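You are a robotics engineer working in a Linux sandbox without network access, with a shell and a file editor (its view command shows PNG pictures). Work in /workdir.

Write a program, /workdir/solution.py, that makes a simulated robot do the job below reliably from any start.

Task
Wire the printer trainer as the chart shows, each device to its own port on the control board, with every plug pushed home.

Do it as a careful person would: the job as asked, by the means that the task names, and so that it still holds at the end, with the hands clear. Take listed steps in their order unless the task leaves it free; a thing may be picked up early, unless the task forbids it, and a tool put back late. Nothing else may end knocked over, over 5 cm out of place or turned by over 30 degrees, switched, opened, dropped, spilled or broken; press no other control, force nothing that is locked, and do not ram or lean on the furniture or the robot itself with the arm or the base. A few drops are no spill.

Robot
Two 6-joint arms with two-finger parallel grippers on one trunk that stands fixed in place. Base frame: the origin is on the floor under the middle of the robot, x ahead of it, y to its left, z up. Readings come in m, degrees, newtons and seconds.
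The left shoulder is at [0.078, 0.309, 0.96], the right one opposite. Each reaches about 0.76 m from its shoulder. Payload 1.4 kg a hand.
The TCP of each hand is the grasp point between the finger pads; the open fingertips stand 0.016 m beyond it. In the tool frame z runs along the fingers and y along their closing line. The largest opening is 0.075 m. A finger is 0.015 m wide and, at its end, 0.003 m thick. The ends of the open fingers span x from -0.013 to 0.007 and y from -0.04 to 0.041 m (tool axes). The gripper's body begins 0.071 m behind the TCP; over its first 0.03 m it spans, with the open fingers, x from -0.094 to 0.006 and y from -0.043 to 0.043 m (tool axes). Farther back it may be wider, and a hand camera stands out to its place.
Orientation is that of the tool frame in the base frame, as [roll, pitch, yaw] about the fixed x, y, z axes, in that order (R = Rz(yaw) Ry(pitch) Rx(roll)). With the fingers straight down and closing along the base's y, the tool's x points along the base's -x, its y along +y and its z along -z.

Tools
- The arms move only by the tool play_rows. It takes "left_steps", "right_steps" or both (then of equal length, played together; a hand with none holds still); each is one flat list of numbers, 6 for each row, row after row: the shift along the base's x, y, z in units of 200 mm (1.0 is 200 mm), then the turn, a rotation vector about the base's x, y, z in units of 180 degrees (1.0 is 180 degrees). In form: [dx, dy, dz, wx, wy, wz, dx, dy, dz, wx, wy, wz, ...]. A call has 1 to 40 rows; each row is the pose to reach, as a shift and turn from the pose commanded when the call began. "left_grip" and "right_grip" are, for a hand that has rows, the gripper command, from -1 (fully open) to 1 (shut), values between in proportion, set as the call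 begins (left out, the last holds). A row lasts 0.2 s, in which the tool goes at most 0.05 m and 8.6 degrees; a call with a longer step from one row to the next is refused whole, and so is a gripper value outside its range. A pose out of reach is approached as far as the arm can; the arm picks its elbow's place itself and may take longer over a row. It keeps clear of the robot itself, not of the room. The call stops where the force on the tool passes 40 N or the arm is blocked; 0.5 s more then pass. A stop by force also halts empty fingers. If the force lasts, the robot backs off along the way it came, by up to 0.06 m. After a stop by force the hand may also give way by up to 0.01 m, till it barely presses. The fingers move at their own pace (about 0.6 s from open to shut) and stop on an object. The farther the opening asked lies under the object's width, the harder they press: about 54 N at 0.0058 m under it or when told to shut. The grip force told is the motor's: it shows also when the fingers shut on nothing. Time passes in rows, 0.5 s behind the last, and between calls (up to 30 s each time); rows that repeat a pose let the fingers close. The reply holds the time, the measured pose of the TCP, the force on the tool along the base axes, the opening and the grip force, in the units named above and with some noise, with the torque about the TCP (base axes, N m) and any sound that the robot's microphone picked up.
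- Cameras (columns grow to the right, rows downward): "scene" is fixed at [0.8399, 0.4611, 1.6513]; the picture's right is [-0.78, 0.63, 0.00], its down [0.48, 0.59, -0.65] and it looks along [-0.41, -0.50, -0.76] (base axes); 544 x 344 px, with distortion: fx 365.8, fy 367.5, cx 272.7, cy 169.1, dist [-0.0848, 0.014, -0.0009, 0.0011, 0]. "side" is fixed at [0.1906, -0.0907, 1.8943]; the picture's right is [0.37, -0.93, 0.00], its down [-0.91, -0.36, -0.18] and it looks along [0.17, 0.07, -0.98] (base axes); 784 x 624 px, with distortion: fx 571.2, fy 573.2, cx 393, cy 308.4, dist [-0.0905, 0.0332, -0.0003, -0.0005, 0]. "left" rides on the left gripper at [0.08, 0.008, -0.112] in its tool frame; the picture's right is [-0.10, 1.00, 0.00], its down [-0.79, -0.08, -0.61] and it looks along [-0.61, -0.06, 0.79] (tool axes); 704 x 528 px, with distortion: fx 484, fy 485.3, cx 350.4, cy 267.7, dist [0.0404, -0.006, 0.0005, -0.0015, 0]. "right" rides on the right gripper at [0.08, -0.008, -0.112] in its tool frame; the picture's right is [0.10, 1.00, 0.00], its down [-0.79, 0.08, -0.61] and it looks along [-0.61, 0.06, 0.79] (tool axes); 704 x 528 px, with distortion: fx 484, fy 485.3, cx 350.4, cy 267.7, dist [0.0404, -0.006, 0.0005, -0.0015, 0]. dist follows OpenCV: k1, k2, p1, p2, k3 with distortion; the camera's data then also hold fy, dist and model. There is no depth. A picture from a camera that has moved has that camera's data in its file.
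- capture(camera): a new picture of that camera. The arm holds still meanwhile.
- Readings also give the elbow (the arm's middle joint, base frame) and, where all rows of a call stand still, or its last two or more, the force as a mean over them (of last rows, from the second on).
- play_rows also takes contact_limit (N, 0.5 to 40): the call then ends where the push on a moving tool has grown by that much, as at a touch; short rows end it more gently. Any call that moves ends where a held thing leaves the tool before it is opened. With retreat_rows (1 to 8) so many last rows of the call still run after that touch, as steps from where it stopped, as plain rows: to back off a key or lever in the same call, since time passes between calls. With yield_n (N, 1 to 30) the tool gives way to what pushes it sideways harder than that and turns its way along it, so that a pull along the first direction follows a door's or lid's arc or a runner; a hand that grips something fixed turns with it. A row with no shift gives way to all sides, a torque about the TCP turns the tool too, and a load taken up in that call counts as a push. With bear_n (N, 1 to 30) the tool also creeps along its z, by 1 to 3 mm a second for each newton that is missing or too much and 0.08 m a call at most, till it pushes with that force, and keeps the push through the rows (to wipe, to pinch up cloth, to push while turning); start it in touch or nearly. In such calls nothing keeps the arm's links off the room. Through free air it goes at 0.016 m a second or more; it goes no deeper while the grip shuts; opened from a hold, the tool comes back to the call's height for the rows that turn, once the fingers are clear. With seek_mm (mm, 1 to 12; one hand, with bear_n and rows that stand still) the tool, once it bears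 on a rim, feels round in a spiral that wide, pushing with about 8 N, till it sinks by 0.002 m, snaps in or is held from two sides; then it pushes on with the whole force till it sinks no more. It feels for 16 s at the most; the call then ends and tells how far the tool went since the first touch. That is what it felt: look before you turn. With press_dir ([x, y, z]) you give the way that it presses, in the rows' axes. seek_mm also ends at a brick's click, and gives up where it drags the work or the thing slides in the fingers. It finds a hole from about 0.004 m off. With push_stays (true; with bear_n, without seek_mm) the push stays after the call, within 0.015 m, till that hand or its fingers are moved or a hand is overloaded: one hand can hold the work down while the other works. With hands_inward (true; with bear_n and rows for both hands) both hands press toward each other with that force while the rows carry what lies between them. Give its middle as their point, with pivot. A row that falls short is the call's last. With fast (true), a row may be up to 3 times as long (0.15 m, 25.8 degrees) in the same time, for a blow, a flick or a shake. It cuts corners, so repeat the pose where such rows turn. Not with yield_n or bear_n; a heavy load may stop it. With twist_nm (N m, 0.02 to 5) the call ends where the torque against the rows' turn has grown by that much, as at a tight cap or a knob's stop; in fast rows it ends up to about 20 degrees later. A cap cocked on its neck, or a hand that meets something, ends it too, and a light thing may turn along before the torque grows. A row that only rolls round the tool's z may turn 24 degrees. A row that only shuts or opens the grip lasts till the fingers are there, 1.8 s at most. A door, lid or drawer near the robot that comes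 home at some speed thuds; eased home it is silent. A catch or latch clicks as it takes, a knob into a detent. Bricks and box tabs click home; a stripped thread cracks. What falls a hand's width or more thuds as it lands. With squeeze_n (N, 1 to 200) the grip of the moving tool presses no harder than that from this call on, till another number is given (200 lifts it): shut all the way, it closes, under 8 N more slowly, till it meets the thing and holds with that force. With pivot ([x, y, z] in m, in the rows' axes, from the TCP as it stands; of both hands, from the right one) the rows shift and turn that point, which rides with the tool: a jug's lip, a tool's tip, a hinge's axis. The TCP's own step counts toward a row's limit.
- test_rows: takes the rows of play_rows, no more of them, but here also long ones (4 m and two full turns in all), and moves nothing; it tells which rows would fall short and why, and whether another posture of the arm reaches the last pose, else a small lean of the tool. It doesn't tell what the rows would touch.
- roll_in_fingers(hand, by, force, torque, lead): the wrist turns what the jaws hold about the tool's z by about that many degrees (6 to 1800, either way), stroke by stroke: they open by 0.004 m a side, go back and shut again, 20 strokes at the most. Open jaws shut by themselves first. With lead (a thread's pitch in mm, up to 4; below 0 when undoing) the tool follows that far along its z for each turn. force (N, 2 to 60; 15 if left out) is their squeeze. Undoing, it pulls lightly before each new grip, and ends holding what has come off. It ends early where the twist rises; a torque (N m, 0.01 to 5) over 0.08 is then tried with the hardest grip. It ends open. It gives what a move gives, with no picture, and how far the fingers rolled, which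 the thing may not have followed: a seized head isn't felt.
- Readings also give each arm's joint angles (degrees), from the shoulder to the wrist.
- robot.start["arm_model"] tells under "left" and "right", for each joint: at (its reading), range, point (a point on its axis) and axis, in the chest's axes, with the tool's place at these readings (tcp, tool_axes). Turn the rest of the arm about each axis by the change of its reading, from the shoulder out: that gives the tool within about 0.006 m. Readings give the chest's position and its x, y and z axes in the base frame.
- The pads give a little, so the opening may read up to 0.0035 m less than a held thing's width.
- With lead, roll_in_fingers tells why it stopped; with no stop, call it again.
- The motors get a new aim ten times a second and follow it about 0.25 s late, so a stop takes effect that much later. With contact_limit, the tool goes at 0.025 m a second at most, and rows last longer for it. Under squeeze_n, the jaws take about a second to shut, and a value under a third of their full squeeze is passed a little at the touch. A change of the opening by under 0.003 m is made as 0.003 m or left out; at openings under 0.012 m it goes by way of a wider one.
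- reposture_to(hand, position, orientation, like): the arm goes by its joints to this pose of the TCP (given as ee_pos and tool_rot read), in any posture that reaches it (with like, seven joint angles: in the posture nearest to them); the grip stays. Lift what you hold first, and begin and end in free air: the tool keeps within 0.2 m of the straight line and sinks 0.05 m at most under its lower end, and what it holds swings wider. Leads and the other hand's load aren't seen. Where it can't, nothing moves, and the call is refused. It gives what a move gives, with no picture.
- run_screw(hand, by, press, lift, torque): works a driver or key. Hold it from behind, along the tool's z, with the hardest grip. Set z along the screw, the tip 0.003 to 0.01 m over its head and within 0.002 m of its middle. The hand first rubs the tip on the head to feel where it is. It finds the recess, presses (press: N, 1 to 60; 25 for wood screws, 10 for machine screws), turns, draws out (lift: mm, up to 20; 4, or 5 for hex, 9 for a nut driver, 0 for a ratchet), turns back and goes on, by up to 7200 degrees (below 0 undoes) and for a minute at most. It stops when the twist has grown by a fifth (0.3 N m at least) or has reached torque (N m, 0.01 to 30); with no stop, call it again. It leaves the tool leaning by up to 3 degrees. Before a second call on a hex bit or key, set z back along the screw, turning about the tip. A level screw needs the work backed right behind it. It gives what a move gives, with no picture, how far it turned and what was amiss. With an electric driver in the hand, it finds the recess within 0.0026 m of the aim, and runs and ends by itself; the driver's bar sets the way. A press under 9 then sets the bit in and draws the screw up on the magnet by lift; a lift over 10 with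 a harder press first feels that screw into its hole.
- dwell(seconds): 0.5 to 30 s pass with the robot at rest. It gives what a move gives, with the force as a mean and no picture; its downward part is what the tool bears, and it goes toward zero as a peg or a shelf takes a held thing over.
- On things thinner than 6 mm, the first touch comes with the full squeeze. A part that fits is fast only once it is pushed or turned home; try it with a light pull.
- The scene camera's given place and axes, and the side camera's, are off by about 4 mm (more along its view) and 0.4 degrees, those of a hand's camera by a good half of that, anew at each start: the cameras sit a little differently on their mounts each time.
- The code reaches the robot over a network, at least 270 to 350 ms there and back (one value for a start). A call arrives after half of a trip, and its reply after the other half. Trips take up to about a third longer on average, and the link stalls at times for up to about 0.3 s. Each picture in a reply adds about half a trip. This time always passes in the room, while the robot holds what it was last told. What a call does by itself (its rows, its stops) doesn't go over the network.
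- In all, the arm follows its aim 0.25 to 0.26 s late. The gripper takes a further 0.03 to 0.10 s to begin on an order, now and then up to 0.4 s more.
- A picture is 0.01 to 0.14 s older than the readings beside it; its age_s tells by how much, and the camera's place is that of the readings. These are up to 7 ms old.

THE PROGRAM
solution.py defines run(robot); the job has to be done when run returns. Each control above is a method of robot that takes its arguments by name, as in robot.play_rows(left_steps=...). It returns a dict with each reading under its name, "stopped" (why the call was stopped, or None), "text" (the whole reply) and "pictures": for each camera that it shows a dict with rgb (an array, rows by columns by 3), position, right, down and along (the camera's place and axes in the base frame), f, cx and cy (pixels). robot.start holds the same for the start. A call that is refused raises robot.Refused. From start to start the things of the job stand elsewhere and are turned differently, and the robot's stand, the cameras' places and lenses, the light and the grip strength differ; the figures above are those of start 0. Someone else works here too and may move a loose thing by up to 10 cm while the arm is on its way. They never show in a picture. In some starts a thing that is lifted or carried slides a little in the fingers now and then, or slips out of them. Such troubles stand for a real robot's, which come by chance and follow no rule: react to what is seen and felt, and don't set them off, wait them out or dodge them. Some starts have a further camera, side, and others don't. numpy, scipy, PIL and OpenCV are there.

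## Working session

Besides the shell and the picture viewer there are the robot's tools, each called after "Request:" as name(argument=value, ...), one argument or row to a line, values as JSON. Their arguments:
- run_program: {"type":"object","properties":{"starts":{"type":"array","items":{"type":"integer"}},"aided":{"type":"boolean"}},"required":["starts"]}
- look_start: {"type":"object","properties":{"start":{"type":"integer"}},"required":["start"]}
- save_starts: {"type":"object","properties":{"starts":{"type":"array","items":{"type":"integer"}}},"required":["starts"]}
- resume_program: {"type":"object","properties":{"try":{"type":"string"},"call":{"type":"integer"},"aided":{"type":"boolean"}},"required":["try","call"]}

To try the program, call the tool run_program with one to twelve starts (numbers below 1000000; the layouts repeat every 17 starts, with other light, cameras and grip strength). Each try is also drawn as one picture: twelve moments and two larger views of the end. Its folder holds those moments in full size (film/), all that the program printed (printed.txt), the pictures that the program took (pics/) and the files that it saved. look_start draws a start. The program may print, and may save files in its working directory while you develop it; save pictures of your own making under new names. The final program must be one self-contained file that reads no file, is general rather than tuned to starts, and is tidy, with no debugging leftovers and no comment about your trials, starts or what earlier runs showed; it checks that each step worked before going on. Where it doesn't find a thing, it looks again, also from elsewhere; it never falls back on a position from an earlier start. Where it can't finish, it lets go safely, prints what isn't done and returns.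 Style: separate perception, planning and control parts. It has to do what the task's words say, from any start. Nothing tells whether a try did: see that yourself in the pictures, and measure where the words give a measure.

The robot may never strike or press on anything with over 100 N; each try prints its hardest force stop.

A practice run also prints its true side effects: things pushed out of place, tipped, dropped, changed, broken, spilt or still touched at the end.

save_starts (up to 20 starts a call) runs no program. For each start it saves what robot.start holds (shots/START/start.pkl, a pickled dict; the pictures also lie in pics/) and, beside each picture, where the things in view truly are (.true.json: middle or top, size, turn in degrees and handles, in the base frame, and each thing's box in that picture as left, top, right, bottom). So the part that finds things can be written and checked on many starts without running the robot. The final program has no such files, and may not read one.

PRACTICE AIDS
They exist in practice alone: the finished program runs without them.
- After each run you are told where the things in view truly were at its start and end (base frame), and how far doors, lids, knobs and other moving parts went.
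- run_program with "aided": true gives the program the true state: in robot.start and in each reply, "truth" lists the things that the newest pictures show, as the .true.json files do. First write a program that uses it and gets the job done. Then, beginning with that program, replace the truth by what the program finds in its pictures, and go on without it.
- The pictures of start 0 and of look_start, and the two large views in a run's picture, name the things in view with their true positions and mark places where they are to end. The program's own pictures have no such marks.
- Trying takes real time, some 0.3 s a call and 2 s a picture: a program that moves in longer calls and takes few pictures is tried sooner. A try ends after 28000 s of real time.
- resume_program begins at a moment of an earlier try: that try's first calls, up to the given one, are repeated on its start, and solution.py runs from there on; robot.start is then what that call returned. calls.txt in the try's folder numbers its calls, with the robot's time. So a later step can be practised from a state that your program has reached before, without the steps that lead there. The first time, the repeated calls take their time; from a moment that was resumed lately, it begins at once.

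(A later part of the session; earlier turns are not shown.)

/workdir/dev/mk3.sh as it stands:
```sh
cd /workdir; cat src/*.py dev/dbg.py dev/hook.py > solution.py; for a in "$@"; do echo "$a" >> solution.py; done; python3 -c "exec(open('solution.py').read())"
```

```bash
cd /workdir; cat src/c_plugs.py src/d_cables.py
```

```text
# ---------------------------------------------------------------------------------------- colours

def plate_white(view):
    """Colour of the blank plate in this picture; None if too little of it shows."""
    blank = np.r_[grid(np.arange(-120, 0, 10), [-185, -170, -160, 160, 190], [12]),
                  grid([-24, -14], np.arange(-190, 191, 10), [12])] * MM
    pixels = view.project(blank)
    pixels = pixels[sample(view.clear, pixels) > 0.99]
    if len(pixels) < 12:
        return None
    colours = sample(view.rgb, pixels)
    return np.median(colours[colours[:, 0] >= np.median(colours[:, 0])], 0)


def colour_maps(view, white):
    """How far each pixel has the colour of each lead, or of a plug's nose (0 to 1)."""
    rgb = blurred(view.rgb, 0.7) / white.astype(np.float32)
    value = rgb.max(-1)
    around = cv2.blur(cv2.morphologyEx(value, cv2.MORPH_CLOSE, np.ones((61, 61), np.uint8)), (15, 15))
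    red, green, blue = np.moveaxis(np.log(blurred(rgb, 0.6) + 0.03), -1, 0)
    tint = np.maximum(np.maximum(abs(red - green), abs(green - blue)), abs(red - blue))
    maps = {'black': ramp(value / np.clip(around, 0.42, 0.72), 0.75, 0.45) * ramp(tint, 0.5, 0.25),
            'red': ramp(red - green, 0.25, 0.8) * ramp(blue - green, 0.35, 0.2) * ramp(green - blue, 0.7, 0.4),
            'yellow': ramp(green - blue, 0.3, 1.0) * ramp(red - green, 0.6, 0.4) * ramp(red - green, -0.2, -0.05),
            'blue': ramp(blue - red, 0.25, 0.8) * ramp(blue - green, 0.05, 0.25)}
    ground = cv2.medianBlur(np.clip(value[::2, ::2] * 128, 0, 255).astype(np.uint8), 41) / np.float32(128)
    ground = np.clip(cv2.resize(ground, value.shape[::-1]), 0.45, 0.8)
    maps['nose'] = (0.5 * ramp(value / ground, 0.6, 0.9) + 0.5 * ramp(value / ground, 1.0, 1.3)) * ramp(tint, 0.5, 0.3)
    return maps


class Evidence:
    """What a picture says for and against leads (-1 to 1), given the things that hide or resemble them."""

    def __init__(self, view, white, scene):
        self.view, self.white, self.eye = view, white, view.pose[:3, 3]
        self.colours = colour_maps(view, white)
        self.shading = blurred(view.rgb, 0.7) / white.astype(np.float32)
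        self.shade = np.sqrt(blurred(self.shading.max(-1), 1.2))
        self.cover = np.full(view.clear.shape, 9.0, np.float32)  # distance of the nearest standing thing
        beyond, on_plate = self.grounds(scene)
        self.alike = {colour: beyond.copy() for colour in COLOURS} | {'nose': beyond | on_plate}
        for solid, colour in scene.solids()[2:]:
            depths = (solid - self.eye) @ view.pose[:3, 2]
            if depths.min() > 0.01:
                mask = view.outline([solid], margin=3)
                self.cover[mask] = np.minimum(self.cover[mask], depths.mean())
                self.alike[colour or 'nose'] |= mask
        self.layers = {}

    def grounds(self, scene):
        """Masks of the pixels that show the chart or something off the table, and of those on the plate."""
        rows, columns = np.mgrid[2:self.cover.shape[0]:4, 2:self.cover.shape[1]:4]
        pixels = np.c_[columns.ravel(), rows.ravel()]

        def on(box, margin=0.0):
            return within(self.view.at_height(pixels, box[1, 2]), box, margin)

        beyond = ~on(TABLE, 3 * MM)
        if scene.chart is not None:
            eye, rays = carry(inv(scene.chart), [self.eye])[0], self.view.rays(pixels) @ scene.chart[:3, :3]
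            reach = -eye[0] / rays[:, 0]
            hits = eye[1:] + reach[:, None] * rays[:, 1:] - [0, CHART_SIZE[1] / 2]
            beyond |= (reach > 0) & (abs(hits) < CHART_SIZE / 2 + 5 * MM).all(1)
        return [cv2.resize(mask.reshape(rows.shape).astype(np.uint8), self.cover.shape[::-1]) > 0
                for mask in (beyond, on(PLATE) & ~on(BOARD))]

    def without(self, plugs):
        """The evidence that is left when these plugs are accounted for."""
        rest = copy.copy(self)
        solids = [np.r_[plug.solid(), carry(plug.frame, corners(*BOOT_BOX))] for plug in plugs if self.shows(plug.middle())]
        taken = self.view.outline(solids, margin=2)
        rest.alike, rest.layers = {colour: mask | taken for colour, mask in self.alike.items()}, {}
        return rest

    def votes(self, colour):
        return np.minimum(2 * self.colours[colour] - 1, np.where(self.alike[colour], 0.15, 1)) * self.view.clear

    def layer(self, colour, blur):
        """Votes for the colour, for a nose and for a boot, with the cover's distance."""
        if (colour, blur) not in self.layers:
            votes = blurred(np.dstack([self.votes(kind) for kind in (colour, 'nose', 'black')]), blur)
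            self.layers[colour, blur] = np.dstack([votes, self.cover])
        return self.layers[colour, blur]

    def clutter(self):
        """Where any lead shows, with a rim round it."""
        if 'clutter' not in self.layers:
            votes = np.max([self.votes(colour) for colour in COLOURS], 0).astype(np.float32)
            self.layers['clutter'] = cv2.dilate(ramp(votes, 0.2, 0.8), np.ones((7, 7), np.uint8))
        return self.layers['clutter']

    def steps(self, colour):
        """The shading, with how far an edge at each pixel counts for a plug of the colour."""
        if colour not in self.layers:
            weight = self.view.clear * np.where(self.alike[colour], np.float32(0.4), 1)
            self.layers[colour] = np.dstack([self.shading, weight])
        return self.layers[colour]

    def read(self, layer, local):
        """Votes at points of the camera's frame; none is against a point that may be hidden."""
        values = sample(layer, self.view.pixels(local))
        return np.maximum(values[..., :-1], np.where(local[..., 2:] > values[..., -1:], 0, -1))

    def local(self, points):
        return (points - self.eye) @ self.view.pose[:3, :3]

    def shows(self, points):
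        return sample(self.view.clear, self.view.project(points)) > 0.5


def climb(score, spread, rounds=10, count=160, start=None):
    """The step that scores best, found by drawing ever closer round the best of random steps."""
    generator = np.random.default_rng(0)
    best = middle = np.zeros(len(spread)) if start is None else start
    scatter = np.diag(np.square(spread))
    for _ in range(rounds):
        steps = np.r_[[best, middle], generator.multivariate_normal(middle, scatter, count, method='cholesky')]
        scores = score(steps)
        elite = steps[np.argsort(-scores)[:count // 8]]
        scatter = 0.25 * scatter + 0.75 * (elite - middle).T @ (elite - middle) / len(elite)
        best, middle = elite[0], elite.mean(0)
    return best, scores.max()


# ---------------------------------------------------------------------------------------- chart

def find_chart(sights):
    """The chart's frame by its three coloured bars; None if they do not show."""
    along = np.linspace(*CHART_BAR_ENDS + [3 * MM, -3 * MM], 12)
    ys = np.r_[along, CHART_BAR_ENDS + [-12 * MM, 12 * MM]]
    weights = np.r_[np.ones(12), -2, -2] / 12

    def score(places, blur):
        frames, total = chart_frame(places), 0
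        for colour, height in CHART_BARS.items():
            points = carry(frames, grid([0], ys, [height]))
            votes = sum(sample(blurred(s.colours[colour] * s.view.clear, blur), s.view.project(points)) for s in sights)
            total = total + np.sqrt(np.maximum(votes @ weights, 0))
        return total

    seeds = grid(np.arange(0.1, 0.34, 5 * MM), np.arange(-0.16, 0.161, 0.02), np.arange(-24, 25, 3) * DEG)
    start = seeds[score(seeds, 3).argmax()]
    place, value = climb(lambda places: score(places, 1.5), [4 * MM, 12 * MM, 2 * DEG], 6, start=start)
    return chart_frame(place) if value > 0.8 else None


# ---------------------------------------------------------------------------------------- plugs

def blocked(points, eyes, box):
    """Whether a box stands between points (n, m, 3) and their eyes (n, 3)."""
    inverse = 1 / (eyes[:, None] - points + np.float32(1e-9))
    one, other = (box[0] - points) * inverse, (box[1] - points) * inverse
    enter, leave = np.minimum(one, other), np.maximum(one, other)
    enter = np.maximum(np.maximum(enter[..., 0], enter[..., 1]), enter[..., 2])
    return np.minimum(np.minimum(leave[..., 0], leave[..., 1]), leave[..., 2]) > np.maximum(enter, 0)


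class Block:
    """A rounded box with sample points on the three faces and nine edges that show from its upper corner."""
    CORNERS = np.array([[1, 1], [1, -1], [-1, 1]])  # the inner edge and the two of the outline

    def __init__(self, box, radius, count, hiders):
        self.middle, self.half, self.radius = box.mean(0), (box[1] - box[0]) / 2, radius
        self.hiders = [hider.astype(np.float32) for hider in hiders]
        cells = (np.arange(count) * 2 + 1) / count - 1
        self.faces = np.concatenate([np.roll(grid([1], cells, cells), a, 1) for a in range(3)]) * self.half
        self.areas = 4 * self.half.prod() / self.half / count ** 2
        edges = np.array([[np.roll(grid(np.linspace(-0.8, 0.8, 5), [i], [j]), a, 1) for i, j in self.CORNERS] for a in range(3)])
        self.edges = edges * (self.half - radius)
        self.borders = (edges == 1).all(2)

    def turned(self, points, eyes):
        """The points mirrored to the side of each eye, and which of them nothing hides."""
        points = (self.middle + np.sign(eyes - self.middle)[:, None] * points).astype(np.float32)
        return points, ~np.any([blocked(points, eyes, hider) for hider in self.hiders], 0)

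    def patches(self, eyes):
        """Points on the faces, with the area that each stands for as seen from the eye."""
        points, shown = self.turned(self.faces, eyes)
        sight = eyes - self.middle
        slant = np.maximum(abs(sight) - self.half, 0) / norm(sight, axis=1, keepdims=True)
        return points, shown * np.repeat(slant * self.areas, len(self.faces) // 3, 1)

    def outlines(self, eyes):
        """Points on the edges (eyes, direction, corner, along, 3), and which of them show."""
        sight = abs(eyes - self.middle)
        bulge = np.zeros((len(eyes), 3, 3, 1, 3))
        for a in range(3):
            others = [(a + 1) % 3, (a + 2) % 3]
            bulge[:, a, :, 0][..., others] = unit(sight[:, others[::-1]])[:, None] * self.CORNERS
            bulge[:, a, 0, 0, others] = np.sqrt(0.5)
        points, shown = self.turned((self.edges + self.radius * bulge).reshape(len(eyes), -1, 3), eyes)
        facing = ((sight > self.half)[:, None, None] & self.borders).any(-1)
        return points.reshape(-1, 3, 3, 5, 3), shown.reshape(-1, 3, 3, 5) & facing[..., None]


class PlugModel:
    """Scores poses of a plug against pictures."""
    TRAIL = (np.outer([22, 25.5, 30, 36], [0, 0, -1]) * MM).astype(np.float32)  # boot and first stretch of cable
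    TRAIL_AREAS = np.array([35, 30, 30, 20]) * MM ** 2
    FULL_AREA, FULL_LENGTH = 450 * MM ** 2, 100 * MM

    def __init__(self, colour):
        self.colour = colour
        body, nose = body_box(colour), nose_box(colour)
        self.body, self.nose = Block(body, 1.1 * MM, 4, [nose, BOOT_BOX]), Block(nose, 0.5 * MM, 3, [body])
        self.corners = np.r_[corners(*body), corners(*nose)]

    def areas(self, sight, local, eyes, distance):
        """Votes of the faces less their unevenness, weighted by the room that they take up in the picture."""
        layer, total = sight.layer(self.colour, 2.0), 0
        for kind, block in enumerate((self.body, self.nose)):
            points, areas = block.patches(eyes)
            points = carry(local, points)
            shade = sample(sight.shade, sight.view.pixels(points)).reshape(len(eyes), 3, -1)
            weights = areas.reshape(shade.shape) + 1e-12
            uneven = abs(shade - np.average(shade, 2, weights)[..., None]).reshape(areas.shape)
            total = total + ((sight.read(layer, points)[..., kind] - ramp(uneven, 0.01, 0.1)) * areas).sum(1)
        trail = np.broadcast_to(self.TRAIL, (len(eyes), 4, 3))
        areas = self.TRAIL_AREAS * ~blocked(trail, eyes, self.nose.hiders[0]) * norm(unit(eyes)[:, :2], axis=1)[:, None]
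        total = total + (sight.read(layer, carry(local, trail))[..., ::2].max(-1) * areas).sum(1)
        return total * (distance / norm(eyes - self.body.middle, axis=1)) ** 2 / self.FULL_AREA

    def edges(self, sight, local, eyes, masked):
        """Steps of brightness or colour across the edges."""
        total = 0
        for block in (self.body, self.nose):
            points, shown = block.outlines(eyes)
            if block is self.nose:
                shown &= points[..., 2] > 0.9 * MM
            pixels = sight.view.pixels(carry(local, points.reshape(len(eyes), -1, 3))).reshape(-1, 3, 3, 5, 2)
            along = pixels[..., -1, :] - pixels[..., 0, :]
            across = unit(along)[..., None, ::-1] * np.float32([1, -1])
            one, other = (sample(sight.steps(self.colour), pixels + side * across) for side in (1, -1))
            step = norm(((one - other)[..., :3] * shown[..., None]).sum(-2), axis=-1) / np.maximum(shown.sum(-1), 1)
            weight = (shown * np.minimum(one[..., 3], other[..., 3]) if masked else shown).mean(-1)
            # An inner edge that falls together with the outline must not count twice.
            apart = abs(((pixels[:, :, 1:, 2] - pixels[:, :, :1, 2]) * across[:, :, :1, 0]).sum(-1))
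            weight[:, :, 0] *= ramp(np.where(weight[:, :, 1:] > 0, apart, 9).min(-1), 2, 5)
            length = norm(along, axis=-1) * norm(eyes, axis=1)[:, None, None] / sight.view.lens[0, 0] / 0.7
            total = total + (np.log1p(step / 0.02) / 3.3 * weight * length).sum((1, 2))
        return total / self.FULL_LENGTH

    def score(self, frames, sights, around, edges=1.0, masked=True):
        """Sum over the pictures, each good for about one, of poses near a point."""
        total = 0
        for sight in sights:
            local = (inv(sight.view.pose) @ frames).astype(np.float32)
            eyes = -(local[:, None, :3, 3] @ local[:, :3, :3])[:, 0]
            total = total + self.areas(sight, local, eyes, norm(sight.eye - around))
            if edges:
                total = total + edges * self.edges(sight, local, eyes, masked)
        return total / (1 + edges)


MODELS = {colour: PlugModel(colour) for colour in COLOURS}
PLUG_TURNS = np.concatenate([plug_turn(*grid(np.arange(count) / count * 2 * np.pi, [dip * DEG], np.arange(4) * np.pi / 4).T)
                             for dip, count in ((-65, 6), (-40, 12), (-18, 16), (0, 20), (18, 16), (40, 12), (62, 8), (85, 3))])


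def resting(frames, model, relief):
    """Log prior of poses: a plug does not sink into things, and mostly lies flat on them."""
    heights = relief.clearance(carry(frames, model.corners))
    lowest, second_face = heights.min(1), np.sort(heights[:, :8], 1)[:, 3]
    return (-0.3 * ramp(-lowest, 0.5 * MM, 8 * MM) - 0.1 * ramp(lowest, 0.5 * MM, 6 * MM)
            - 0.05 * ramp(lowest, 0, 40 * MM) - 0.1 * ramp(second_face, 1 * MM, 6 * MM))


def refine_plug(colour, frame, sights, relief, spread=(2 * MM, 9 * DEG), rounds=8):
    """The plug that fits best near a pose."""
    model, back = MODELS[colour], pose([0, 0, BODY_LENGTH / 2])
    middle = frame @ inv(back)

    def score(steps):
        frames = nudged(middle, steps) @ back
        return model.score(frames, sights, middle[:3, 3]) + resting(frames, model, relief)

    step, value = climb(score, np.repeat(spread, 3), rounds, 120)
    return Plug(colour, nudged(middle, step) @ back, value)


def realign_plug(plug, sight):
    """The plug shifted over the table to where this picture shows it; its quality is that in this picture."""
    def score(steps):
        frames = shifted(plug.frame, np.c_[steps, np.zeros(len(steps))])
        return MODELS[plug.colour].score(frames, [sight], plug.middle()) - (norm(steps, axis=1) / 0.03) ** 2

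    step, value = climb(score, [4 * MM] * 2, 5)
    return Plug(plug.colour, shifted(plug.frame, [*step, 0]), value)


def fit_plug(colour, middle, sights, relief):
    """The plug that fits best with its body about a point, however it is turned."""
    model, back = MODELS[colour], pose([0, 0, BODY_LENGTH / 2])
    middles = pose(middle, PLUG_TURNS)
    scores = model.score(middles @ back, sights, middle, edges=0)
    middles = np.repeat(middles[np.argsort(-scores)[:150]], 8, 0)
    frames = nudged(middles, np.random.default_rng(0).normal(0, np.repeat([2.5 * MM, 6 * DEG], 3), (1200, 6))) @ back
    scores = model.score(frames, sights, middle, edges=0) + resting(frames, model, relief)
    fits = []
    for _ in range(4):
        best = frames[scores.argmax()]
        fits.append(refine_plug(colour, best, sights, relief, (1.5 * MM, 10 * DEG), 4))
        scores = np.where(frames[:, :3, 2] @ best[:3, 2] > 0.8, -9, scores)
    best = max(fits, key=lambda plug: plug.quality).frame
    return max((refine_plug(colour, best @ pose(turn=about(2, roll)), sights, relief, (1.2 * MM, 8 * DEG), 6)
                for roll in (0, np.pi / 3, -np.pi / 3)), key=lambda plug: plug.quality)


def blob_votes(sight, colour, points):
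    """Whether a patch of the colour, as thick as a plug's body, shows at each point."""
    thickness = [cv2.distanceTransform(((sight.colours[colour] > level) & sight.view.clear).astype(np.uint8), cv2.DIST_L2, 3)
                 for level in (0.55, 0.15)]
    local = sight.local(points)
    pixels = sight.view.pixels(local)
    values = sample(np.dstack(thickness + [sight.alike[colour], sight.cover]), pixels)
    radii = values[:, :2] * local[:, 2:] / sight.view.lens[0, 0]
    votes = ((2 * ramp(radii, 1.5 * MM, 6 * MM) - 1) * (radii < 16 * MM) - [0, 0.25]).max(1)
    return np.clip(votes, np.where(local[:, 2] > values[:, 3], 0, -1), 1 - 0.8 * values[:, 2]) * sample(sight.view.clear, pixels)


def showing_best(sights, point):
    """The few pictures that show a point from nearest."""
    return sorted((sight for sight in sights if sight.shows(point)), key=lambda sight: norm(sight.eye - point))[:5]


def find_plugs(colour, sights, points, relief, most):
    """Loose plugs of a colour with their bodies near some of the points, the surest first."""
    prior = -0.25 * ramp(relief.clearance(points), 7 * MM, 30 * MM)
    plugs, votes = [], sum(blob_votes(sight, colour, points) for sight in sights)
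    for _ in range(most + 3):
        best = (votes + prior).argmax()
        if (votes + prior)[best] < 0.6 or len(plugs) == most:
            break
        showing = showing_best(sights, points[best])
        plug = fit_plug(colour, points[best], showing, relief)
        plug.total = (votes + prior)[best]; plug.views = len(showing)
        prior[norm(points - points[best], axis=1) < 10 * MM] = -9
        if plug.quality > 0.5 * len(showing) ** 0.8:
            plugs.append(plug)
            prior[norm(points - plug.middle(), axis=1) < 10 * MM] = -9
            sights = [sight.without([plug]) for sight in sights]
            votes = sum(blob_votes(sight, colour, points) for sight in sights)
    return plugs


def resting_places(relief, low, high, height):
    """Points between two corners of the table, up to a height over what is below them."""
    step = 4 * MM
    low, high = np.maximum(low[:2], TABLE[0, :2]), np.minimum(high[:2], TABLE[1, :2])
    points = grid(np.arange(low[0], high[0], step), np.arange(low[1], high[1], step), np.arange(6 * MM, 0.1, step))
    return points[(relief.clearance(points) > 4 * MM) & (relief.clearance(points, 20 * MM) < height)]


def fit_hold(hold, sight, spread, doubt=lambda frames: 0):
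    """How a plug sits in the fingers, given how it is expected to; also the quality of the fit.

    One picture tells little of the distance: doubt(frames) adds squared deviations from what else is known.
    """
    model, tool, spread = MODELS[hold.colour], sight.view.tool, np.array(spread)
    around = plug_middle(tool @ hold.frame())

    def score(steps):
        frames = tool @ hold.frame(steps)
        return model.score(frames, [sight], around, 2.5, masked=False) - (((steps / spread) ** 2).sum(1) + doubt(frames)) / 150

    seeds = np.random.default_rng(0).normal(0, spread, (2500, 4))
    scores, fits = score(seeds), []
    for _ in range(4):
        start = seeds[scores.argmax()]
        fits.append(climb(score, np.minimum(spread, [1.5 * MM, 0.5 * MM, 1.5 * MM, 5 * DEG]), 8, 100, start))
        scores[abs(seeds[:, 3] - start[3]) < spread[3] / 3] = -9
    step, quality = max(fits, key=lambda fit: fit[1])
    return hold.moved(step), quality


def seated_quality(socket, sights):
    """How well the pictures show a plug in a socket, on average; None if none shows the socket."""
    frame = seated(socket)
    showing = showing_best(sights, plug_middle(frame))
    return MODELS[socket.colour].score(frame[None], showing, plug_middle(frame))[0] / len(showing) if showing else None


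# ---------------------------------------------------------------------------------------- cables

class Trail:
    """The likely courses of a cable from a plug's tail, followed step by step through the pictures."""
    STEP = 8 * MM

    def __init__(self, frame, colour, sights, relief, length, width=300):
        generator = np.random.default_rng(0)
        self.points, self.ways = [plug_tail(frame)[None]], [-frame[None, :3, 2]]
        self.scores, self.parents = [np.zeros(1)], [np.zeros(1, int)]
        for _ in range(round(length / self.STEP)):
            parents = np.resize(np.arange(len(self.points[-1])), 14 * width)
            bends = generator.normal(0, 0.22, (len(parents), 3))
            before = self.ways[-1][parents]
            ways = unit(before + np.cross(bends, before))
            both = self.points[-1][parents, None] + ways[:, None] * [[self.STEP / 2], [self.STEP]]
            votes = np.array([sight.read(sight.layer(colour, 2.0), sight.local(both))[..., 0].mean(1) for sight in sights])
            height = relief.clearance(both[:, 1])
            scores = (self.scores[-1][parents] + (0.25 * votes + 0.5 * np.minimum(votes, 0)).sum(0)
                      - 3 * (1 - (ways * before).sum(1)) - ramp(height, 0, -6 * MM) - 0.04 * ramp(height, 4 * MM, 10 * MM))
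            order = np.argsort(-scores)
            cells = np.c_[np.round(both[order, 1] / (3 * MM)), np.round(ways[order] * 2)] @ 512.0 ** np.arange(6)
            kept = order[np.sort(np.unique(cells, return_index=True)[1])[:width]]
            for history, new in zip((self.points, self.ways, self.scores, self.parents), (both[:, 1], ways, scores, parents)):
                history.append(new[kept])

    def course(self, step=-1, index=0):
        points = []
        for i in range(step % len(self.points), -1, -1):
            points.append(self.points[i][index])
            index = self.parents[i][index]
        return np.array(points[::-1])

    def joined(self, other):
        """The best course of a lead's length that runs from this plug to the other: its score and points."""
        best, course, count = -np.inf, None, round(CABLE_LENGTH / self.STEP)
        for i in range(2, len(self.points), 3):
            for j in range(max(count - i - 3, 0), min(count - i + 4, len(other.points))):
                apart = cdist(self.points[i], other.points[j], 'sqeuclidean') / (5 * MM) ** 2
                scores = (self.scores[i][:, None] + other.scores[j] - apart - 4 * (1 + self.ways[i] @ other.ways[j].T)
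                          - 0.5 * (i + j - count) ** 2)
                if scores.max() > best:
                    a, b = np.unravel_index(scores.argmax(), scores.shape)
                    best, course = scores.max(), np.r_[self.course(i, a), other.course(j, b)[-2::-1]]
        return best, course


def crowding(sights, points):
    """How surely a cable or plug is at each point (0 to 1): all the pictures that show the point must agree."""
    worst, count = np.ones(points.shape[:-1]), np.zeros(points.shape[:-1])
    for sight in sights:
        pixels = sight.view.project(points)
        shown = sample(sight.view.clear, pixels) > 0.5
        worst = np.minimum(worst, np.where(shown, sample(sight.clutter(), pixels), 1))
        count += shown
    return worst * np.minimum(count, 2) ** 2 / 4


def mate_odds(socket, plugs, before, sights, relief):
    """Log odds of each loose plug being the other end of the lead in the socket.

    The cable should run from the socket to it and to no other plug, and it should have moved since before.
    """
    root = Trail(seated(socket), socket.colour, sights, relief, 0.25)
    trails = [Trail(plug.frame, plug.colour, sights, relief, 0.25) for plug in plugs]
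    odds = []
    for plug, trail in zip(plugs, trails):
        link = root.joined(trail)[0]
        rival = max([trail.joined(other)[0] for other in trails if other is not trail], default=0)
        moved = min([norm(plug.solid().mean(0) - other.solid().mean(0)) for other in before], default=1)
        plug.why = (link, rival, moved)
        odds.append(0.5 * np.clip(link, -8, 14) - 0.3 * np.clip(rival, 0, 12) + 6 * ramp(moved, 4 * MM, 20 * MM))
    return np.array(odds)
```

```bash
cd /workdir; sh dev/mk3.sh "MOST_ROUNDS=6"; cat dev/rl.py dev/ed.py
```

```text
exec(open('/workdir/dev/load.py').read())
import json,os
from PIL import Image
class RunLog:
    def __init__(s,name):
        s.dir=glob.glob('/workdir/runs/'+name.replace('_','_start'))[0]; s.L=pickle.load(open(s.dir+'/log.pkl','rb')); s.start=int(name.split('_')[1])
        F=sorted([f for f in glob.glob(s.dir+'/pics/*.png') if f.endswith(('left.png','right.png')) and not os.path.basename(f).startswith('000')],key=lambda f:int(os.path.basename(f).split('_')[0]))
        s.F=F[-len(s.L):]; s.idx={e['n']:i for i,e in enumerate(s.L)}
    def entry(s,n): return s.L[s.idx[n]]
    def scene(s,n):
        e=s.entry(n); sc=Scene(); sc.chart=e['chart']; sc.loose=[Plug(*p) for p in e['loose']]
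        for k,f in zip(sc.sockets,e['filled']): k.filled=f
        return sc
    def view(s,n):
        e=s.entry(n); f=s.F[s.idx[n]]; d=json.load(open(f[:-3]+'json')); d['rgb']=np.array(Image.open(f).convert('RGB')); v=View(d); v.raw=v.pose
        v.pose,v.tool,v.white,v.registered=e['pose'],e['tool'],e['white'],e['registered']; v.mask_hand(e['mount'],e['gap']); return v
    def sight(s,n): v=s.view(n); return Evidence(v,v.white,s.scene(n))
    def hold(s,n): h=s.entry(n)['hold']; return h and Hold(*h)
    def truth(s,n):
        B=np.r_[CENTRES[s.start%17],.74]; return [(t['name'],np.array(t['centre'])-B,t['yaw'],t['tilt']) for t in s.entry(n)['truth'] or [] if 'plug' in t['name']]
def picture(R,n,k=1,plugs=()):
    v=R.view(n); im=(255*np.clip(v.rgb/v.white*.8,0,1)**.75).astype(np.uint8)[:440].copy(); draw(v,plugs,im); im=cv2.resize(im,None,fx=k,fy=k,interpolation=cv2.INTER_AREA); cv2.putText(im,'%s:%d'%(R.start,n),(3,14),0,.5,(255,255,0),1); return im
if __name__=='__main__' and sys.argv[0].endswith('rl.py'):
    cols,k=int(sys.argv[1]),float(sys.argv[2]); ims=[]
    for a in sys.argv[3:]:
        if '_' in a: R=RunLog(a)
        else: ims.append(picture(R,int(a),k))
    sheet('/workdir/pics/m1.png',[ims[i:i+cols] for i in range(0,len(ims),cols)])
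def edit(path,*pairs):
    path='/workdir/'+path; s=open(path).read()
    for a,b in zip(pairs[::2],pairs[1::2]):
        if isinstance(a,tuple):
            i=s.index(a[0]); j=s.index(a[1],i+1) if a[1] else len(s); s=s[:i]+b+s[j:]
        else:
            assert s.count(a)==1,(path,s.count(a),a); s=s.replace(a,b)
    open(path,'w').write(s)
```

Request:
run_program(
  starts=[0,1,3,4],
  aided=true,
)

```text
start 0: the program ran to its end; ended at 176 s after 59 calls; force stops 0; side effects: none; picture: runs/020_start0/film.png
truly, at the start (base frame, m): black lead middle [0.337, 0.077, 0.743]; black plug middle [0.322, -0.02, 0.746], turned -177.0 degrees; black plug middle [0.362, -0.018, 0.746], turned -177.0 degrees; black lead middle [0.347, -0.504, 0.743]; black plug middle [0.368, -0.407, 0.746], turned -23.0 degrees; black plug middle [0.405, -0.423, 0.746], turned -23.0 degrees; black lead middle [0.469, 0.168, 0.743]; black plug middle [0.435, 0.076, 0.746], turned 171.0 degrees; black plug middle [0.474, 0.069, 0.746], turned 171.0 degrees; black lead middle [0.491, -0.567, 0.744]; black plug middle [0.472, -0.47, 0.746], turned 0.0 degrees; black plug middle [0.512, -0.47, 0.746], turned 0.0 degrees; yellow lead middle [0.568, 0.162, 0.743]; yellow plug middle [0.515, 0.079, 0.746], turned 159.0 degrees; yellow plug middle [0.552, 0.065, 0.746], turned 159.0 degrees; blue lead middle [0.535, -0.504, 0.743]
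truly, at the end (base frame, m): black lead middle [0.337, 0.077, 0.743]; black plug middle [0.322, -0.02, 0.746], turned -177.0 degrees; black plug middle [0.362, -0.018, 0.746], turned -177.0 degrees; black lead middle [0.347, -0.504, 0.743]; black plug middle [0.368, -0.407, 0.746], turned -23.0 degrees; black plug middle [0.405, -0.423, 0.746], turned -23.0 degrees; black lead middle [0.491, 0.06, 0.751]; black plug middle [0.392, 0.044, 0.746], turned 113.0 degrees; black plug middle [0.418, -0.012, 0.758], turned 123.0 degrees; black lead middle [0.491, -0.567, 0.744]; black plug middle [0.472, -0.47, 0.746], turned 0.0 degrees; black plug middle [0.512, -0.47, 0.746], turned 0.0 degrees; yellow lead middle [0.568, 0.162, 0.743]; yellow plug middle [0.515, 0.079, 0.746], turned 159.0 degrees; yellow plug middle [0.552, 0.065, 0.746], turned 159.0 degrees; blue lead middle [0.535, -0.504, 0.743]

start 1: the program ran to its end; ended at 176 s after 59 calls; force stops 0; side effects: none; picture: runs/020_start1/film.png
truly, at the start (base frame, m): black lead middle [0.338, 0.299, 0.743]; black plug middle [0.32, 0.202, 0.746], turned -179.0 degrees; black plug middle [0.36, 0.203, 0.746], turned -179.0 degrees; black lead middle [0.392, -0.315, 0.744]; black plug middle [0.334, -0.232, 0.746], turned 24.0 degrees; black plug middle [0.371, -0.22, 0.746], turned 25.0 degrees; black lead middle [0.475, 0.341, 0.743]; black plug middle [0.439, 0.249, 0.746], turned 171.0 degrees; black plug middle [0.479, 0.243, 0.746], turned 171.0 degrees; black lead middle [0.461, -0.313, 0.744]; black plug middle [0.465, -0.214, 0.746], turned -13.0 degrees; black plug middle [0.504, -0.223, 0.746], turned -14.0 degrees; yellow lead middle [0.545, 0.345, 0.743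]; yellow plug middle [0.518, 0.251, 0.746], turned 176.0 degrees; yellow plug middle [0.558, 0.248, 0.746], turned 176.0 degrees; blue lead middle [0.543, -0.365, 0.743]
truly, at the end (base frame, m): black lead middle [0.338, 0.299, 0.743]; black plug middle [0.32, 0.202, 0.746], turned -179.0 degrees; black plug middle [0.36, 0.203, 0.746], turned -179.0 degrees; black lead middle [0.392, -0.315, 0.744]; black plug middle [0.334, -0.232, 0.746], turned 24.0 degrees; black plug middle [0.371, -0.22, 0.746], turned 25.0 degrees; black lead middle [0.427, 0.302, 0.745]; black plug middle [0.422, 0.196, 0.759], turned -172.0 degrees; black plug middle [0.493, 0.228, 0.746], turned -159.0 degrees; black lead middle [0.461, -0.313, 0.744]; black plug middle [0.465, -0.214, 0.746], turned -13.0 degrees; black plug middle [0.504, -0.223, 0.746], turned -14.0 degrees; yellow lead middle [0.545, 0.345, 0.743]; yellow plug middle [0.518, 0.251, 0.746], turned 176.0 degrees; yellow plug middle [0.558, 0.248, 0.746], turned 176.0 degrees; blue lead middle [0.543, -0.365, 0.743]

start 3: the program ran to its end; ended at 185 s after 60 calls; force stops 0; side effects: none; picture: runs/020_start3/film.png
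truly, at the start (base frame, m): black lead middle [0.325, 0.096, 0.745]; black plug middle [0.244, 0.041, 0.746], turned 139.0 degrees; black plug middle [0.274, 0.01, 0.746], turned 140.0 degrees; black lead middle [0.381, -0.656, 0.743]; black plug middle [0.356, -0.561, 0.746], turned 3.0 degrees; black plug middle [0.392, -0.558, 0.746], turned 5.0 degrees; black lead middle [0.352, 0.151, 0.744]; black plug middle [0.347, 0.054, 0.746], turned -169.0 degrees; black plug middle [0.389, 0.058, 0.747], turned -168.0 degrees; black lead middle [0.317, -0.562, 0.743]; black plug middle [0.323, -0.463, 0.746], turned -15.0 degrees; black plug middle [0.362, -0.474, 0.746], turned -15.0 degrees; yellow lead middle [0.431, 0.086, 0.743]; yellow plug middle [0.423, -0.013, 0.746], turned -173.0 degrees; yellow plug middle [0.463, -0.007, 0.746], turned -173.0 degrees; blue lead middle [0.51, -0.604, 0.743]
truly, at the end (base frame, m): black lead middle [0.273, 0.03, 0.758]; black plug middle [0.157, 0.036, 0.727], turned -36.0 degrees; black plug middle [0.317, -0.063, 0.762], turned -156.0 degrees; black lead middle [0.381, -0.656, 0.743]; black plug middle [0.356, -0.561, 0.746], turned 3.0 degrees; black plug middle [0.392, -0.558, 0.746], turned 5.0 degrees; black lead middle [0.298, 0.048, 0.747]; black plug middle [0.375, 0.106, 0.746], turned -52.0 degrees; black plug middle [0.388, 0.076, 0.746], turned -79.0 degrees; black lead middle [0.317, -0.562, 0.743]; black plug middle [0.323, -0.463, 0.746], turned -15.0 degrees; black plug middle [0.362, -0.474, 0.746], turned -15.0 degrees; yellow lead middle [0.431, 0.086, 0.743]; yellow plug middle [0.423, -0.012, 0.746], turned -173.0 degrees; yellow plug middle [0.463, -0.007, 0.746], turned -173.0 degrees;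 blue lead middle [0.51, -0.604, 0.743]

start 4: the program ran to its end; ended at 172 s after 59 calls; force stops 0; side effects: none; picture: runs/020_start4/film.png
truly, at the start (base frame, m): black lead middle [0.287, 0.069, 0.743]; black plug middle [0.297, -0.029, 0.746], turned -162.0 degrees; black plug middle [0.336, -0.016, 0.746], turned -162.0 degrees; black lead middle [0.404, -0.57, 0.743]; black plug middle [0.345, -0.491, 0.746], turned 25.0 degrees; black plug middle [0.381, -0.474, 0.746], turned 25.0 degrees; black lead middle [0.36, 0.148, 0.743]; black plug middle [0.367, 0.05, 0.746], turned -164.0 degrees; black plug middle [0.406, 0.06, 0.746], turned -164.0 degrees; black lead middle [0.472, -0.567, 0.743]; black plug middle [0.435, -0.475, 0.746], turned 10.0 degrees; black plug middle [0.474, -0.468, 0.746], turned 10.0 degrees; yellow lead middle [0.454, 0.145, 0.743]; yellow plug middle [0.471, 0.048, 0.746], turned -158.0 degrees; yellow plug middle [0.508, 0.063, 0.746], turned -158.0 degrees; blue lead middle [0.557, -0.557, 0.743]
truly, at the end (base frame, m): black lead middle [0.287, 0.069, 0.743]; black plug middle [0.297, -0.029, 0.746], turned -162.0 degrees; black plug middle [0.336, -0.016, 0.746], turned -162.0 degrees; black lead middle [0.404, -0.57, 0.743]; black plug middle [0.345, -0.491, 0.746], turned 25.0 degrees; black plug middle [0.381, -0.474, 0.746], turned 25.0 degrees; black lead middle [0.36, 0.148, 0.743]; black plug middle [0.367, 0.05, 0.746], turned -164.0 degrees; black plug middle [0.406, 0.06, 0.746], turned -164.0 degrees; black lead middle [0.402, -0.522, 0.748]; black plug middle [0.429, -0.422, 0.758], turned -25.0 degrees; black plug middle [0.478, -0.457, 0.746], turned -35.0 degrees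; yellow lead middle [0.454, 0.145, 0.743]; yellow plug middle [0.471, 0.048, 0.746], turned -158.0 degrees; yellow plug middle [0.508, 0.063, 0.746], turned -158.0 degrees; blue lead middle [0.557, -0.557, 0.743]
```

```bash
cd /workdir; cut -c1-200 runs/020_start0/out.txt; grep -v "^  *[0-9]* *[0-9.]* *look" runs/020_start3/out.txt | cut -c1-200 | tail -40
```

```text
   1    4.7    restate [ 0.13  0.98  1.02 -0.84  0.76  0.85]
   2    5.8    restate -> (array([ 0.13,  0.98,  1.01, -0.83,  0.76,  0.85]), False)
   3    5.8  look -> right [-51.  -9. 137.] [  2. -12.  -4.]  share 0.92 step 6.3
   5   10.2  look -> right [-54.  98. 137.] [-30. -11.  -1.]  share 0.97 step 2.8
   7   17.4  look -> right [  48. -150.  135.] [ 60. -12.   0.]  share 0.93 step 1.5
   9   22.7  look -> right [  2.   3. 142.] [120.   8.  -0.]  share 0.92 step 4.7
  12   39.0    restate [-0.29 -2.55  1.71 -1.37 -0.96 -0.79]
  13   40.1    restate -> (array([-0.28, -2.49,  1.26, -1.17, -0.9 , -0.74]), False)
  13   40.1  travel -> lag [-0.28 -2.49  1.26 -1.17 -0.9  -0.74] F [  6.8 -11.2   2.1]
  14   40.1  look -> left [-98.  48. 134.] [ -2. -36.   3.]  share 0.82 step 2.9
  15   48.0  travel -> lag [ 0.29 -1.91  2.56 -1.91  0.85  0.65] F [ 5.2 -4.4  1.7]
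  16   48.0  look -> left [-51. 198. 146.] [-120.  -12.   -0.]  share 0.97 step 4.8
  18   56.2  look -> left [-100.  151.  184.] [60. 28.  1.]  share 0.99 step 1.8
  19   59.2  travel -> lag [-0.06  1.62 -1.13 -0.39 -0.95 -0.8 ] F [-8.9  7.8 -2.2]
  20   59.2  look -> left [-151.   49.  190.] [60. 28. -0.]  share 0.97 step 0.9
  22   64.9    look -> left [ -4. 148. 190.] [-30. -34.   0.]  share 0.81 step 1.4
  22   64.9  locate_chart -> (array([204.8, -22. ,  -0. ]), -5)
  22   64.9  check_sockets 
  22   64.9  check_sockets -> port X:-0.24 X MOTOR:-0.27 port Y:-0.28 Y MOTOR:-0.35 port Z:-0.31 Z MOTOR:-0.34 port E:-0.27 EXTRUDER:-0.29 port STOP:-0.38 END STOP:-0.37 port FAN:-0.34 FAN:-0.27 port 
  23   70.1  travel -> lag [-0.12 -2.33  1.27 -1.01  0.89  0.65] F [11.2 -5.   1.2]
  24   70.1  look -> left [  2. 303. 140.] [-60. -12.  -0.]  share 1.00 step 1.6
  26   75.1  look -> left [-150.  252.  132.] [-30. -11.   0.]  share 0.87 step 1.9
  28   82.0  look -> left [  2. 246. 153.] [90.  9. -2.]  share 1.00 step 0.9
  31   94.6  look -> right [   0. -252.  143.] [60.  8. -1.]  share 1.00 step 1.0
  33   99.8  look -> right [-153. -249.  137.] [ 30. -12.   0.]  share 0.91 step 0.7
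  35  106.7  look -> right [   1. -199.  146.] [-90.   8.   1.]  share 0.96 step 1.2
  35  106.7  note_plugs -> 
                      black [-36. 260.   6.] [-99.   1.  -1.] q3.77/4 [err [0.5 1.1 0.1] yaw 171.0 tilt 90] 
                      black [-75. 266.   6.] [-99.   0.   2.] q3.63/4 [err [0.1 0.4 0.2] yaw 171.0 tilt 90] 
                      black [-106. -233.    6.] [67. -1. -3.] q3.85/4 [err [-0.7 -0.2  0. ] yaw -23.0 tilt 90] 
                      black [   2. -281.    7.] [91.  2. -2.] q2.74/3 [err [ 0.2 -0.7  0.8] yaw 0.0 tilt 88] 
                      black [-142. -217.    6.] [67.  0. -2.] q3.36/3 [err [-0.4 -0.4  0.4] yaw -23.0 tilt 90] 
                      black [ -38. -280.    6.] [91. -5. -2.] q2.77/3 [err [ 0.2 -0.2  0.5] yaw 0.0 tilt 90] 
                      black [-148.  173.    7.] [-86.   2.  -2.] q2.39/3 [err [-0.1  1.   0.7] yaw -177.0 tilt 90] 
                      black [-188.  171.    6.] [-86.   1.   3.] q3.65/4 [err [0.1 0.7 0.4] yaw -177.0 tilt 90] 
  35  106.7  note_plugs -> 
                      yellow [ 42. 255.   6.] [-111.   -2.    1.] q3.28/4 [err [ 0.4  0.3 -0. ] yaw 159.0 tilt 90] 
                      yellow [  5. 270.   6.] [-110.   -0.    0.] q3.08/4 [err [-0.2  0.5  0.1] yaw 159.0 tilt 90] 
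  35  106.7  note_plugs -> 
                      blue [  84. -235.    6.] [66. -1. -4.] q3.33/4 [no truth] 
                      blue [  48. -219.    6.] [66.  2. -5.] q1.92/4 [no truth] 
  35  106.7  note_plugs -> 
                      red [116. 259.   6.] [-98.   0.   4.] q2.73/3 [no truth] 
                      red [155. 253.   7.] [-98.   1.   4.] q2.76/3 [no truth] 
  35  106.7  round ======== ['port X', 'X MOTOR', 'port Y', 'Y MOTOR', 'port Z', 'Z MOTOR', 'port E', 'EXTRUDER'] anchor None
  37  122.9    look -> right [-103.  204.  143.] [-29.   8.   1.]  share 0.98 step 0.4
  39  128.2    look -> right [-101.  102.  140.] [ 30. -11.  -0.]  share 0.91 step 0.4
  39  128.2    note_plugs -> 
                      black [-148.  173.    7.] [-86.   2.  -2.] q2.11/2 [err [-0.1  0.8  0.9] yaw -177.0 tilt 90] 
                      black [-75. 267.   6.] [-99.   1.  -1.] q2.05/2 [err [-0.1  0.6  0.4] yaw 171.0 tilt 90] 
                      black [-36. 260.   6.] [-99.  -0.   0.] q2.02/2 [err [0.5 1.5 0.3] yaw 171.0 tilt 90] 
  39  128.2      note_plugs -> 
                      yellow [  4. 270.   7.] [-110.    1.   96.] q0.95/1 [err [-0.6  0.7  1. ] yaw 159.0 tilt 90] 
  39  128.2    choose_grasp -> left [-36. 260.   6.] cost 3.7 [81. 15.  0.] hold [ 1.5  0.  13.3] 75.2 open 32 
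  43  143.7      look -> left [-35. 266.  51.] [81. 15.  0.]  share 1.00 step 0.7
  43  143.7      refind -> black [-37. 260.   6.] [-99.  -0.   0.] q0.96/ [err [-0.9  0.8  0.3] yaw 171.0 tilt 90] 
  46  147.7      look -> left [-34. 264.  27.] [81. 15. -1.] UNREG share 0.00 step 0.0
  46  147.7        realign [-0.5 -2.   0. ] q0.83
  46  147.7      refind -> black [-37. 258.   6.] [-99.  -0.   0.] q0.83/ [err [-1.4 -1.1  0.3] yaw 171.0 tilt 90] 
  46  147.7    approach -> [81. 15.  0.] hold [ 1.5  0.  13.3] 75.2
  46  147.7    take 
  48  152.2      lower -> off [-0.6  1.1 -1.5] F [-1.8  0.7  2.3]
  50  156.6      jaws -> gap 16.6
  52  158.9      look -> left [-40. 266.  45.] [81. 15.  1.]  share 1.00 step 0.4
  52  158.9      inspect -> hold [ 1.   0.2 14.3] 67.6 q0.78 tip [-43.9 243.7  29.6] gap 16.6 [err [-1.1  0.3 -2.2] yaw 171.0 tilt 90]
  52  158.9    take -> gap 16.6
  52  158.9    pivot 
  55  165.6      look -> left [-52. 216.  39.] [ 60. -25.  -0.]  share 0.86 step 1.8
  55  165.6      lay_down 
  59  176.3      lay_down -> black [-92. 179.  22.] [-140.    0.    0.] q0.00/ [err [-0.4  1.   4.5] yaw 123.0 tilt 90] 
Traceback (most recent call last):
  File "solution.py", line 2238, in run
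    try: _run(ROBOT[0])
         ~~~~^^^^^^^^^^
  File "solution.py", line 2143, in run
    step()
    ~~~~^^
  File "solution.py", line 2129, in work
    self.round(sockets, anchor)
    ~~~~~~~~~~^^^^^^^^^^^^^^^^^
  File "solution.py", line 2193, in g
    try: r=f(self,*a,**k)
           ~^^^^^^^^^^^^^
  File "solution.py", line 2110, in round
    self.pivot(sockets, anchor)
    ~~~~~~~~~~^^^^^^^^^^^^^^^^^
  File "solution.py", line 2193, in g
    try: r=f(self,*a,**k)
           ~^^^^^^^^^^^^^
  File "solution.py", line 2006, in pivot
    self.inspect(self.look(), 4 * MM, angle_spread=20 * DEG)
    ~~~~~~~~~~~~^^^^^^^^^^^^^^^^^^^^^^^^^^^^^^^^^^^^^^^^^^^^
  File "solution.py", line 2197, in g
    o=after(self,r,*a,**k)
TypeError: <lambda>() got an unexpected keyword argument 'angle_spread'

  59  176.3      end, cpu 23
  41  139.5    choose_grasp -> right [-136.  251.    6.] cost 2.9 [50. 15.  0.] hold [ 1.5 -0.  13.3] 75.5 open 32 
  44  151.2        realign [-1.6  3.2  0. ] q0.89
  44  151.2      refind -> black [-138.  254.    6.] [-130.   -0.    4.] q0.89/ [err [-1.7  3.9  0.4] yaw 140.0 tilt 90] 
  47  155.2      refind -> black [-139.  255.    6.] [-130.   -0.    4.] q0.88/ [err [-2.6  5.1  0.4] yaw 140.0 tilt 90] 
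  47  155.2    approach -> [50. 15.  0.] hold [ 1.5 -0.  13.3] 75.5
  47  155.2    take 
  49  159.7      lower -> off [-0.3  0.6  1.4] F [-0.3 -2.7  4.5]
  51  164.0      jaws -> gap 16.5
  53  166.4      inspect -> hold [ 3.2  0.1 11.7] 68.0 q0.82 tip [-148.8  241.5   39.7] gap 16.5 [err [-1.1  2.9  4.1] yaw 140.0 tilt 90]
  53  166.4    take -> gap 16.5
  53  166.4    pivot 
  56  173.6      lay_down 
  60  185.0      lay_down -> black [-92. 200.  23.] [-80.   6.   0.] q0.00/ [err [-2.3 20.7 -0.7] yaw -168.0 tilt 79] 
Traceback (most recent call last):
  File "solution.py", line 2238, in run
    try: _run(ROBOT[0])
         ~~~~^^^^^^^^^^
  File "solution.py", line 2143, in run
    step()
    ~~~~^^
  File "solution.py", line 2129, in work
    self.round(sockets, anchor)
    ~~~~~~~~~~^^^^^^^^^^^^^^^^^
  File "solution.py", line 2193, in g
    try: r=f(self,*a,**k)
           ~^^^^^^^^^^^^^
  File "solution.py", line 2110, in round
    self.pivot(sockets, anchor)
    ~~~~~~~~~~^^^^^^^^^^^^^^^^^
  File "solution.py", line 2193, in g
    try: r=f(self,*a,**k)
           ~^^^^^^^^^^^^^
  File "solution.py", line 2006, in pivot
    self.inspect(self.look(), 4 * MM, angle_spread=20 * DEG)
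    ~~~~~~~~~~~~^^^^^^^^^^^^^^^^^^^^^^^^^^^^^^^^^^^^^^^^^^^^
  File "solution.py", line 2197, in g
    o=after(self,r,*a,**k)
TypeError: <lambda>() got an unexpected keyword argument 'angle_spread'

  60  185.0      end, cpu 25
```

```bash
cd /workdir; sed -i 's/wrap(Job,.inspect.,None,lambda j,r,s,\*a:/wrap(Job,"inspect",None,lambda j,r,s,*a,**k:/' dev/hook.py; sh dev/mk3.sh "MOST_ROUNDS=6"; ls runs/020_start3 runs/020_start3/film; grep -n "look" runs/020_start3/out.txt | tail -8 | cut -c1-150
```

```text
runs/020_start3:
calls.txt
film
film.png
log.pkl
out.txt
pics
printed.txt
solution.py

runs/020_start3/film:
00_0s.png
01_10s.png
02_23s.png
03_34s.png
04_48s.png
05_60s.png
06_80s.png
07_94s.png
08_114s.png
09_150s.png
10_173s.png
11_185s.png
23:  37  114.2  look -> right [  -0. -203.  143.] [-90.   8.  -0.] UNREG share 0.09 step 0.5
42:  39  134.7    look -> right [-150.  150.  138.] [-0.  8. -0.]  share 0.95 step 0.9
43:  41  139.5    look -> right [  1. 251. 143.] [-60.  28.   0.]  share 1.00 step 2.0
50:  44  151.2      look -> right [-132.  253.   52.] [50. 15. -0.] UNREG share 0.00 step 0.5
53:  47  155.2      look -> right [-134.  255.   25.] [50. 15.  0.] UNREG share 0.00 step 0.0
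59:  53  166.4      look -> right [-133.  259.   53.] [49. 14.  1.] UNREG share 0.00 step 0.0
63:  56  173.6      look -> right [-108.  219.   34.] [ 90. -26.   0.] UNREG share 0.10 step 0.2
86:    self.inspect(self.look(), 4 * MM, angle_spread=20 * DEG)
```

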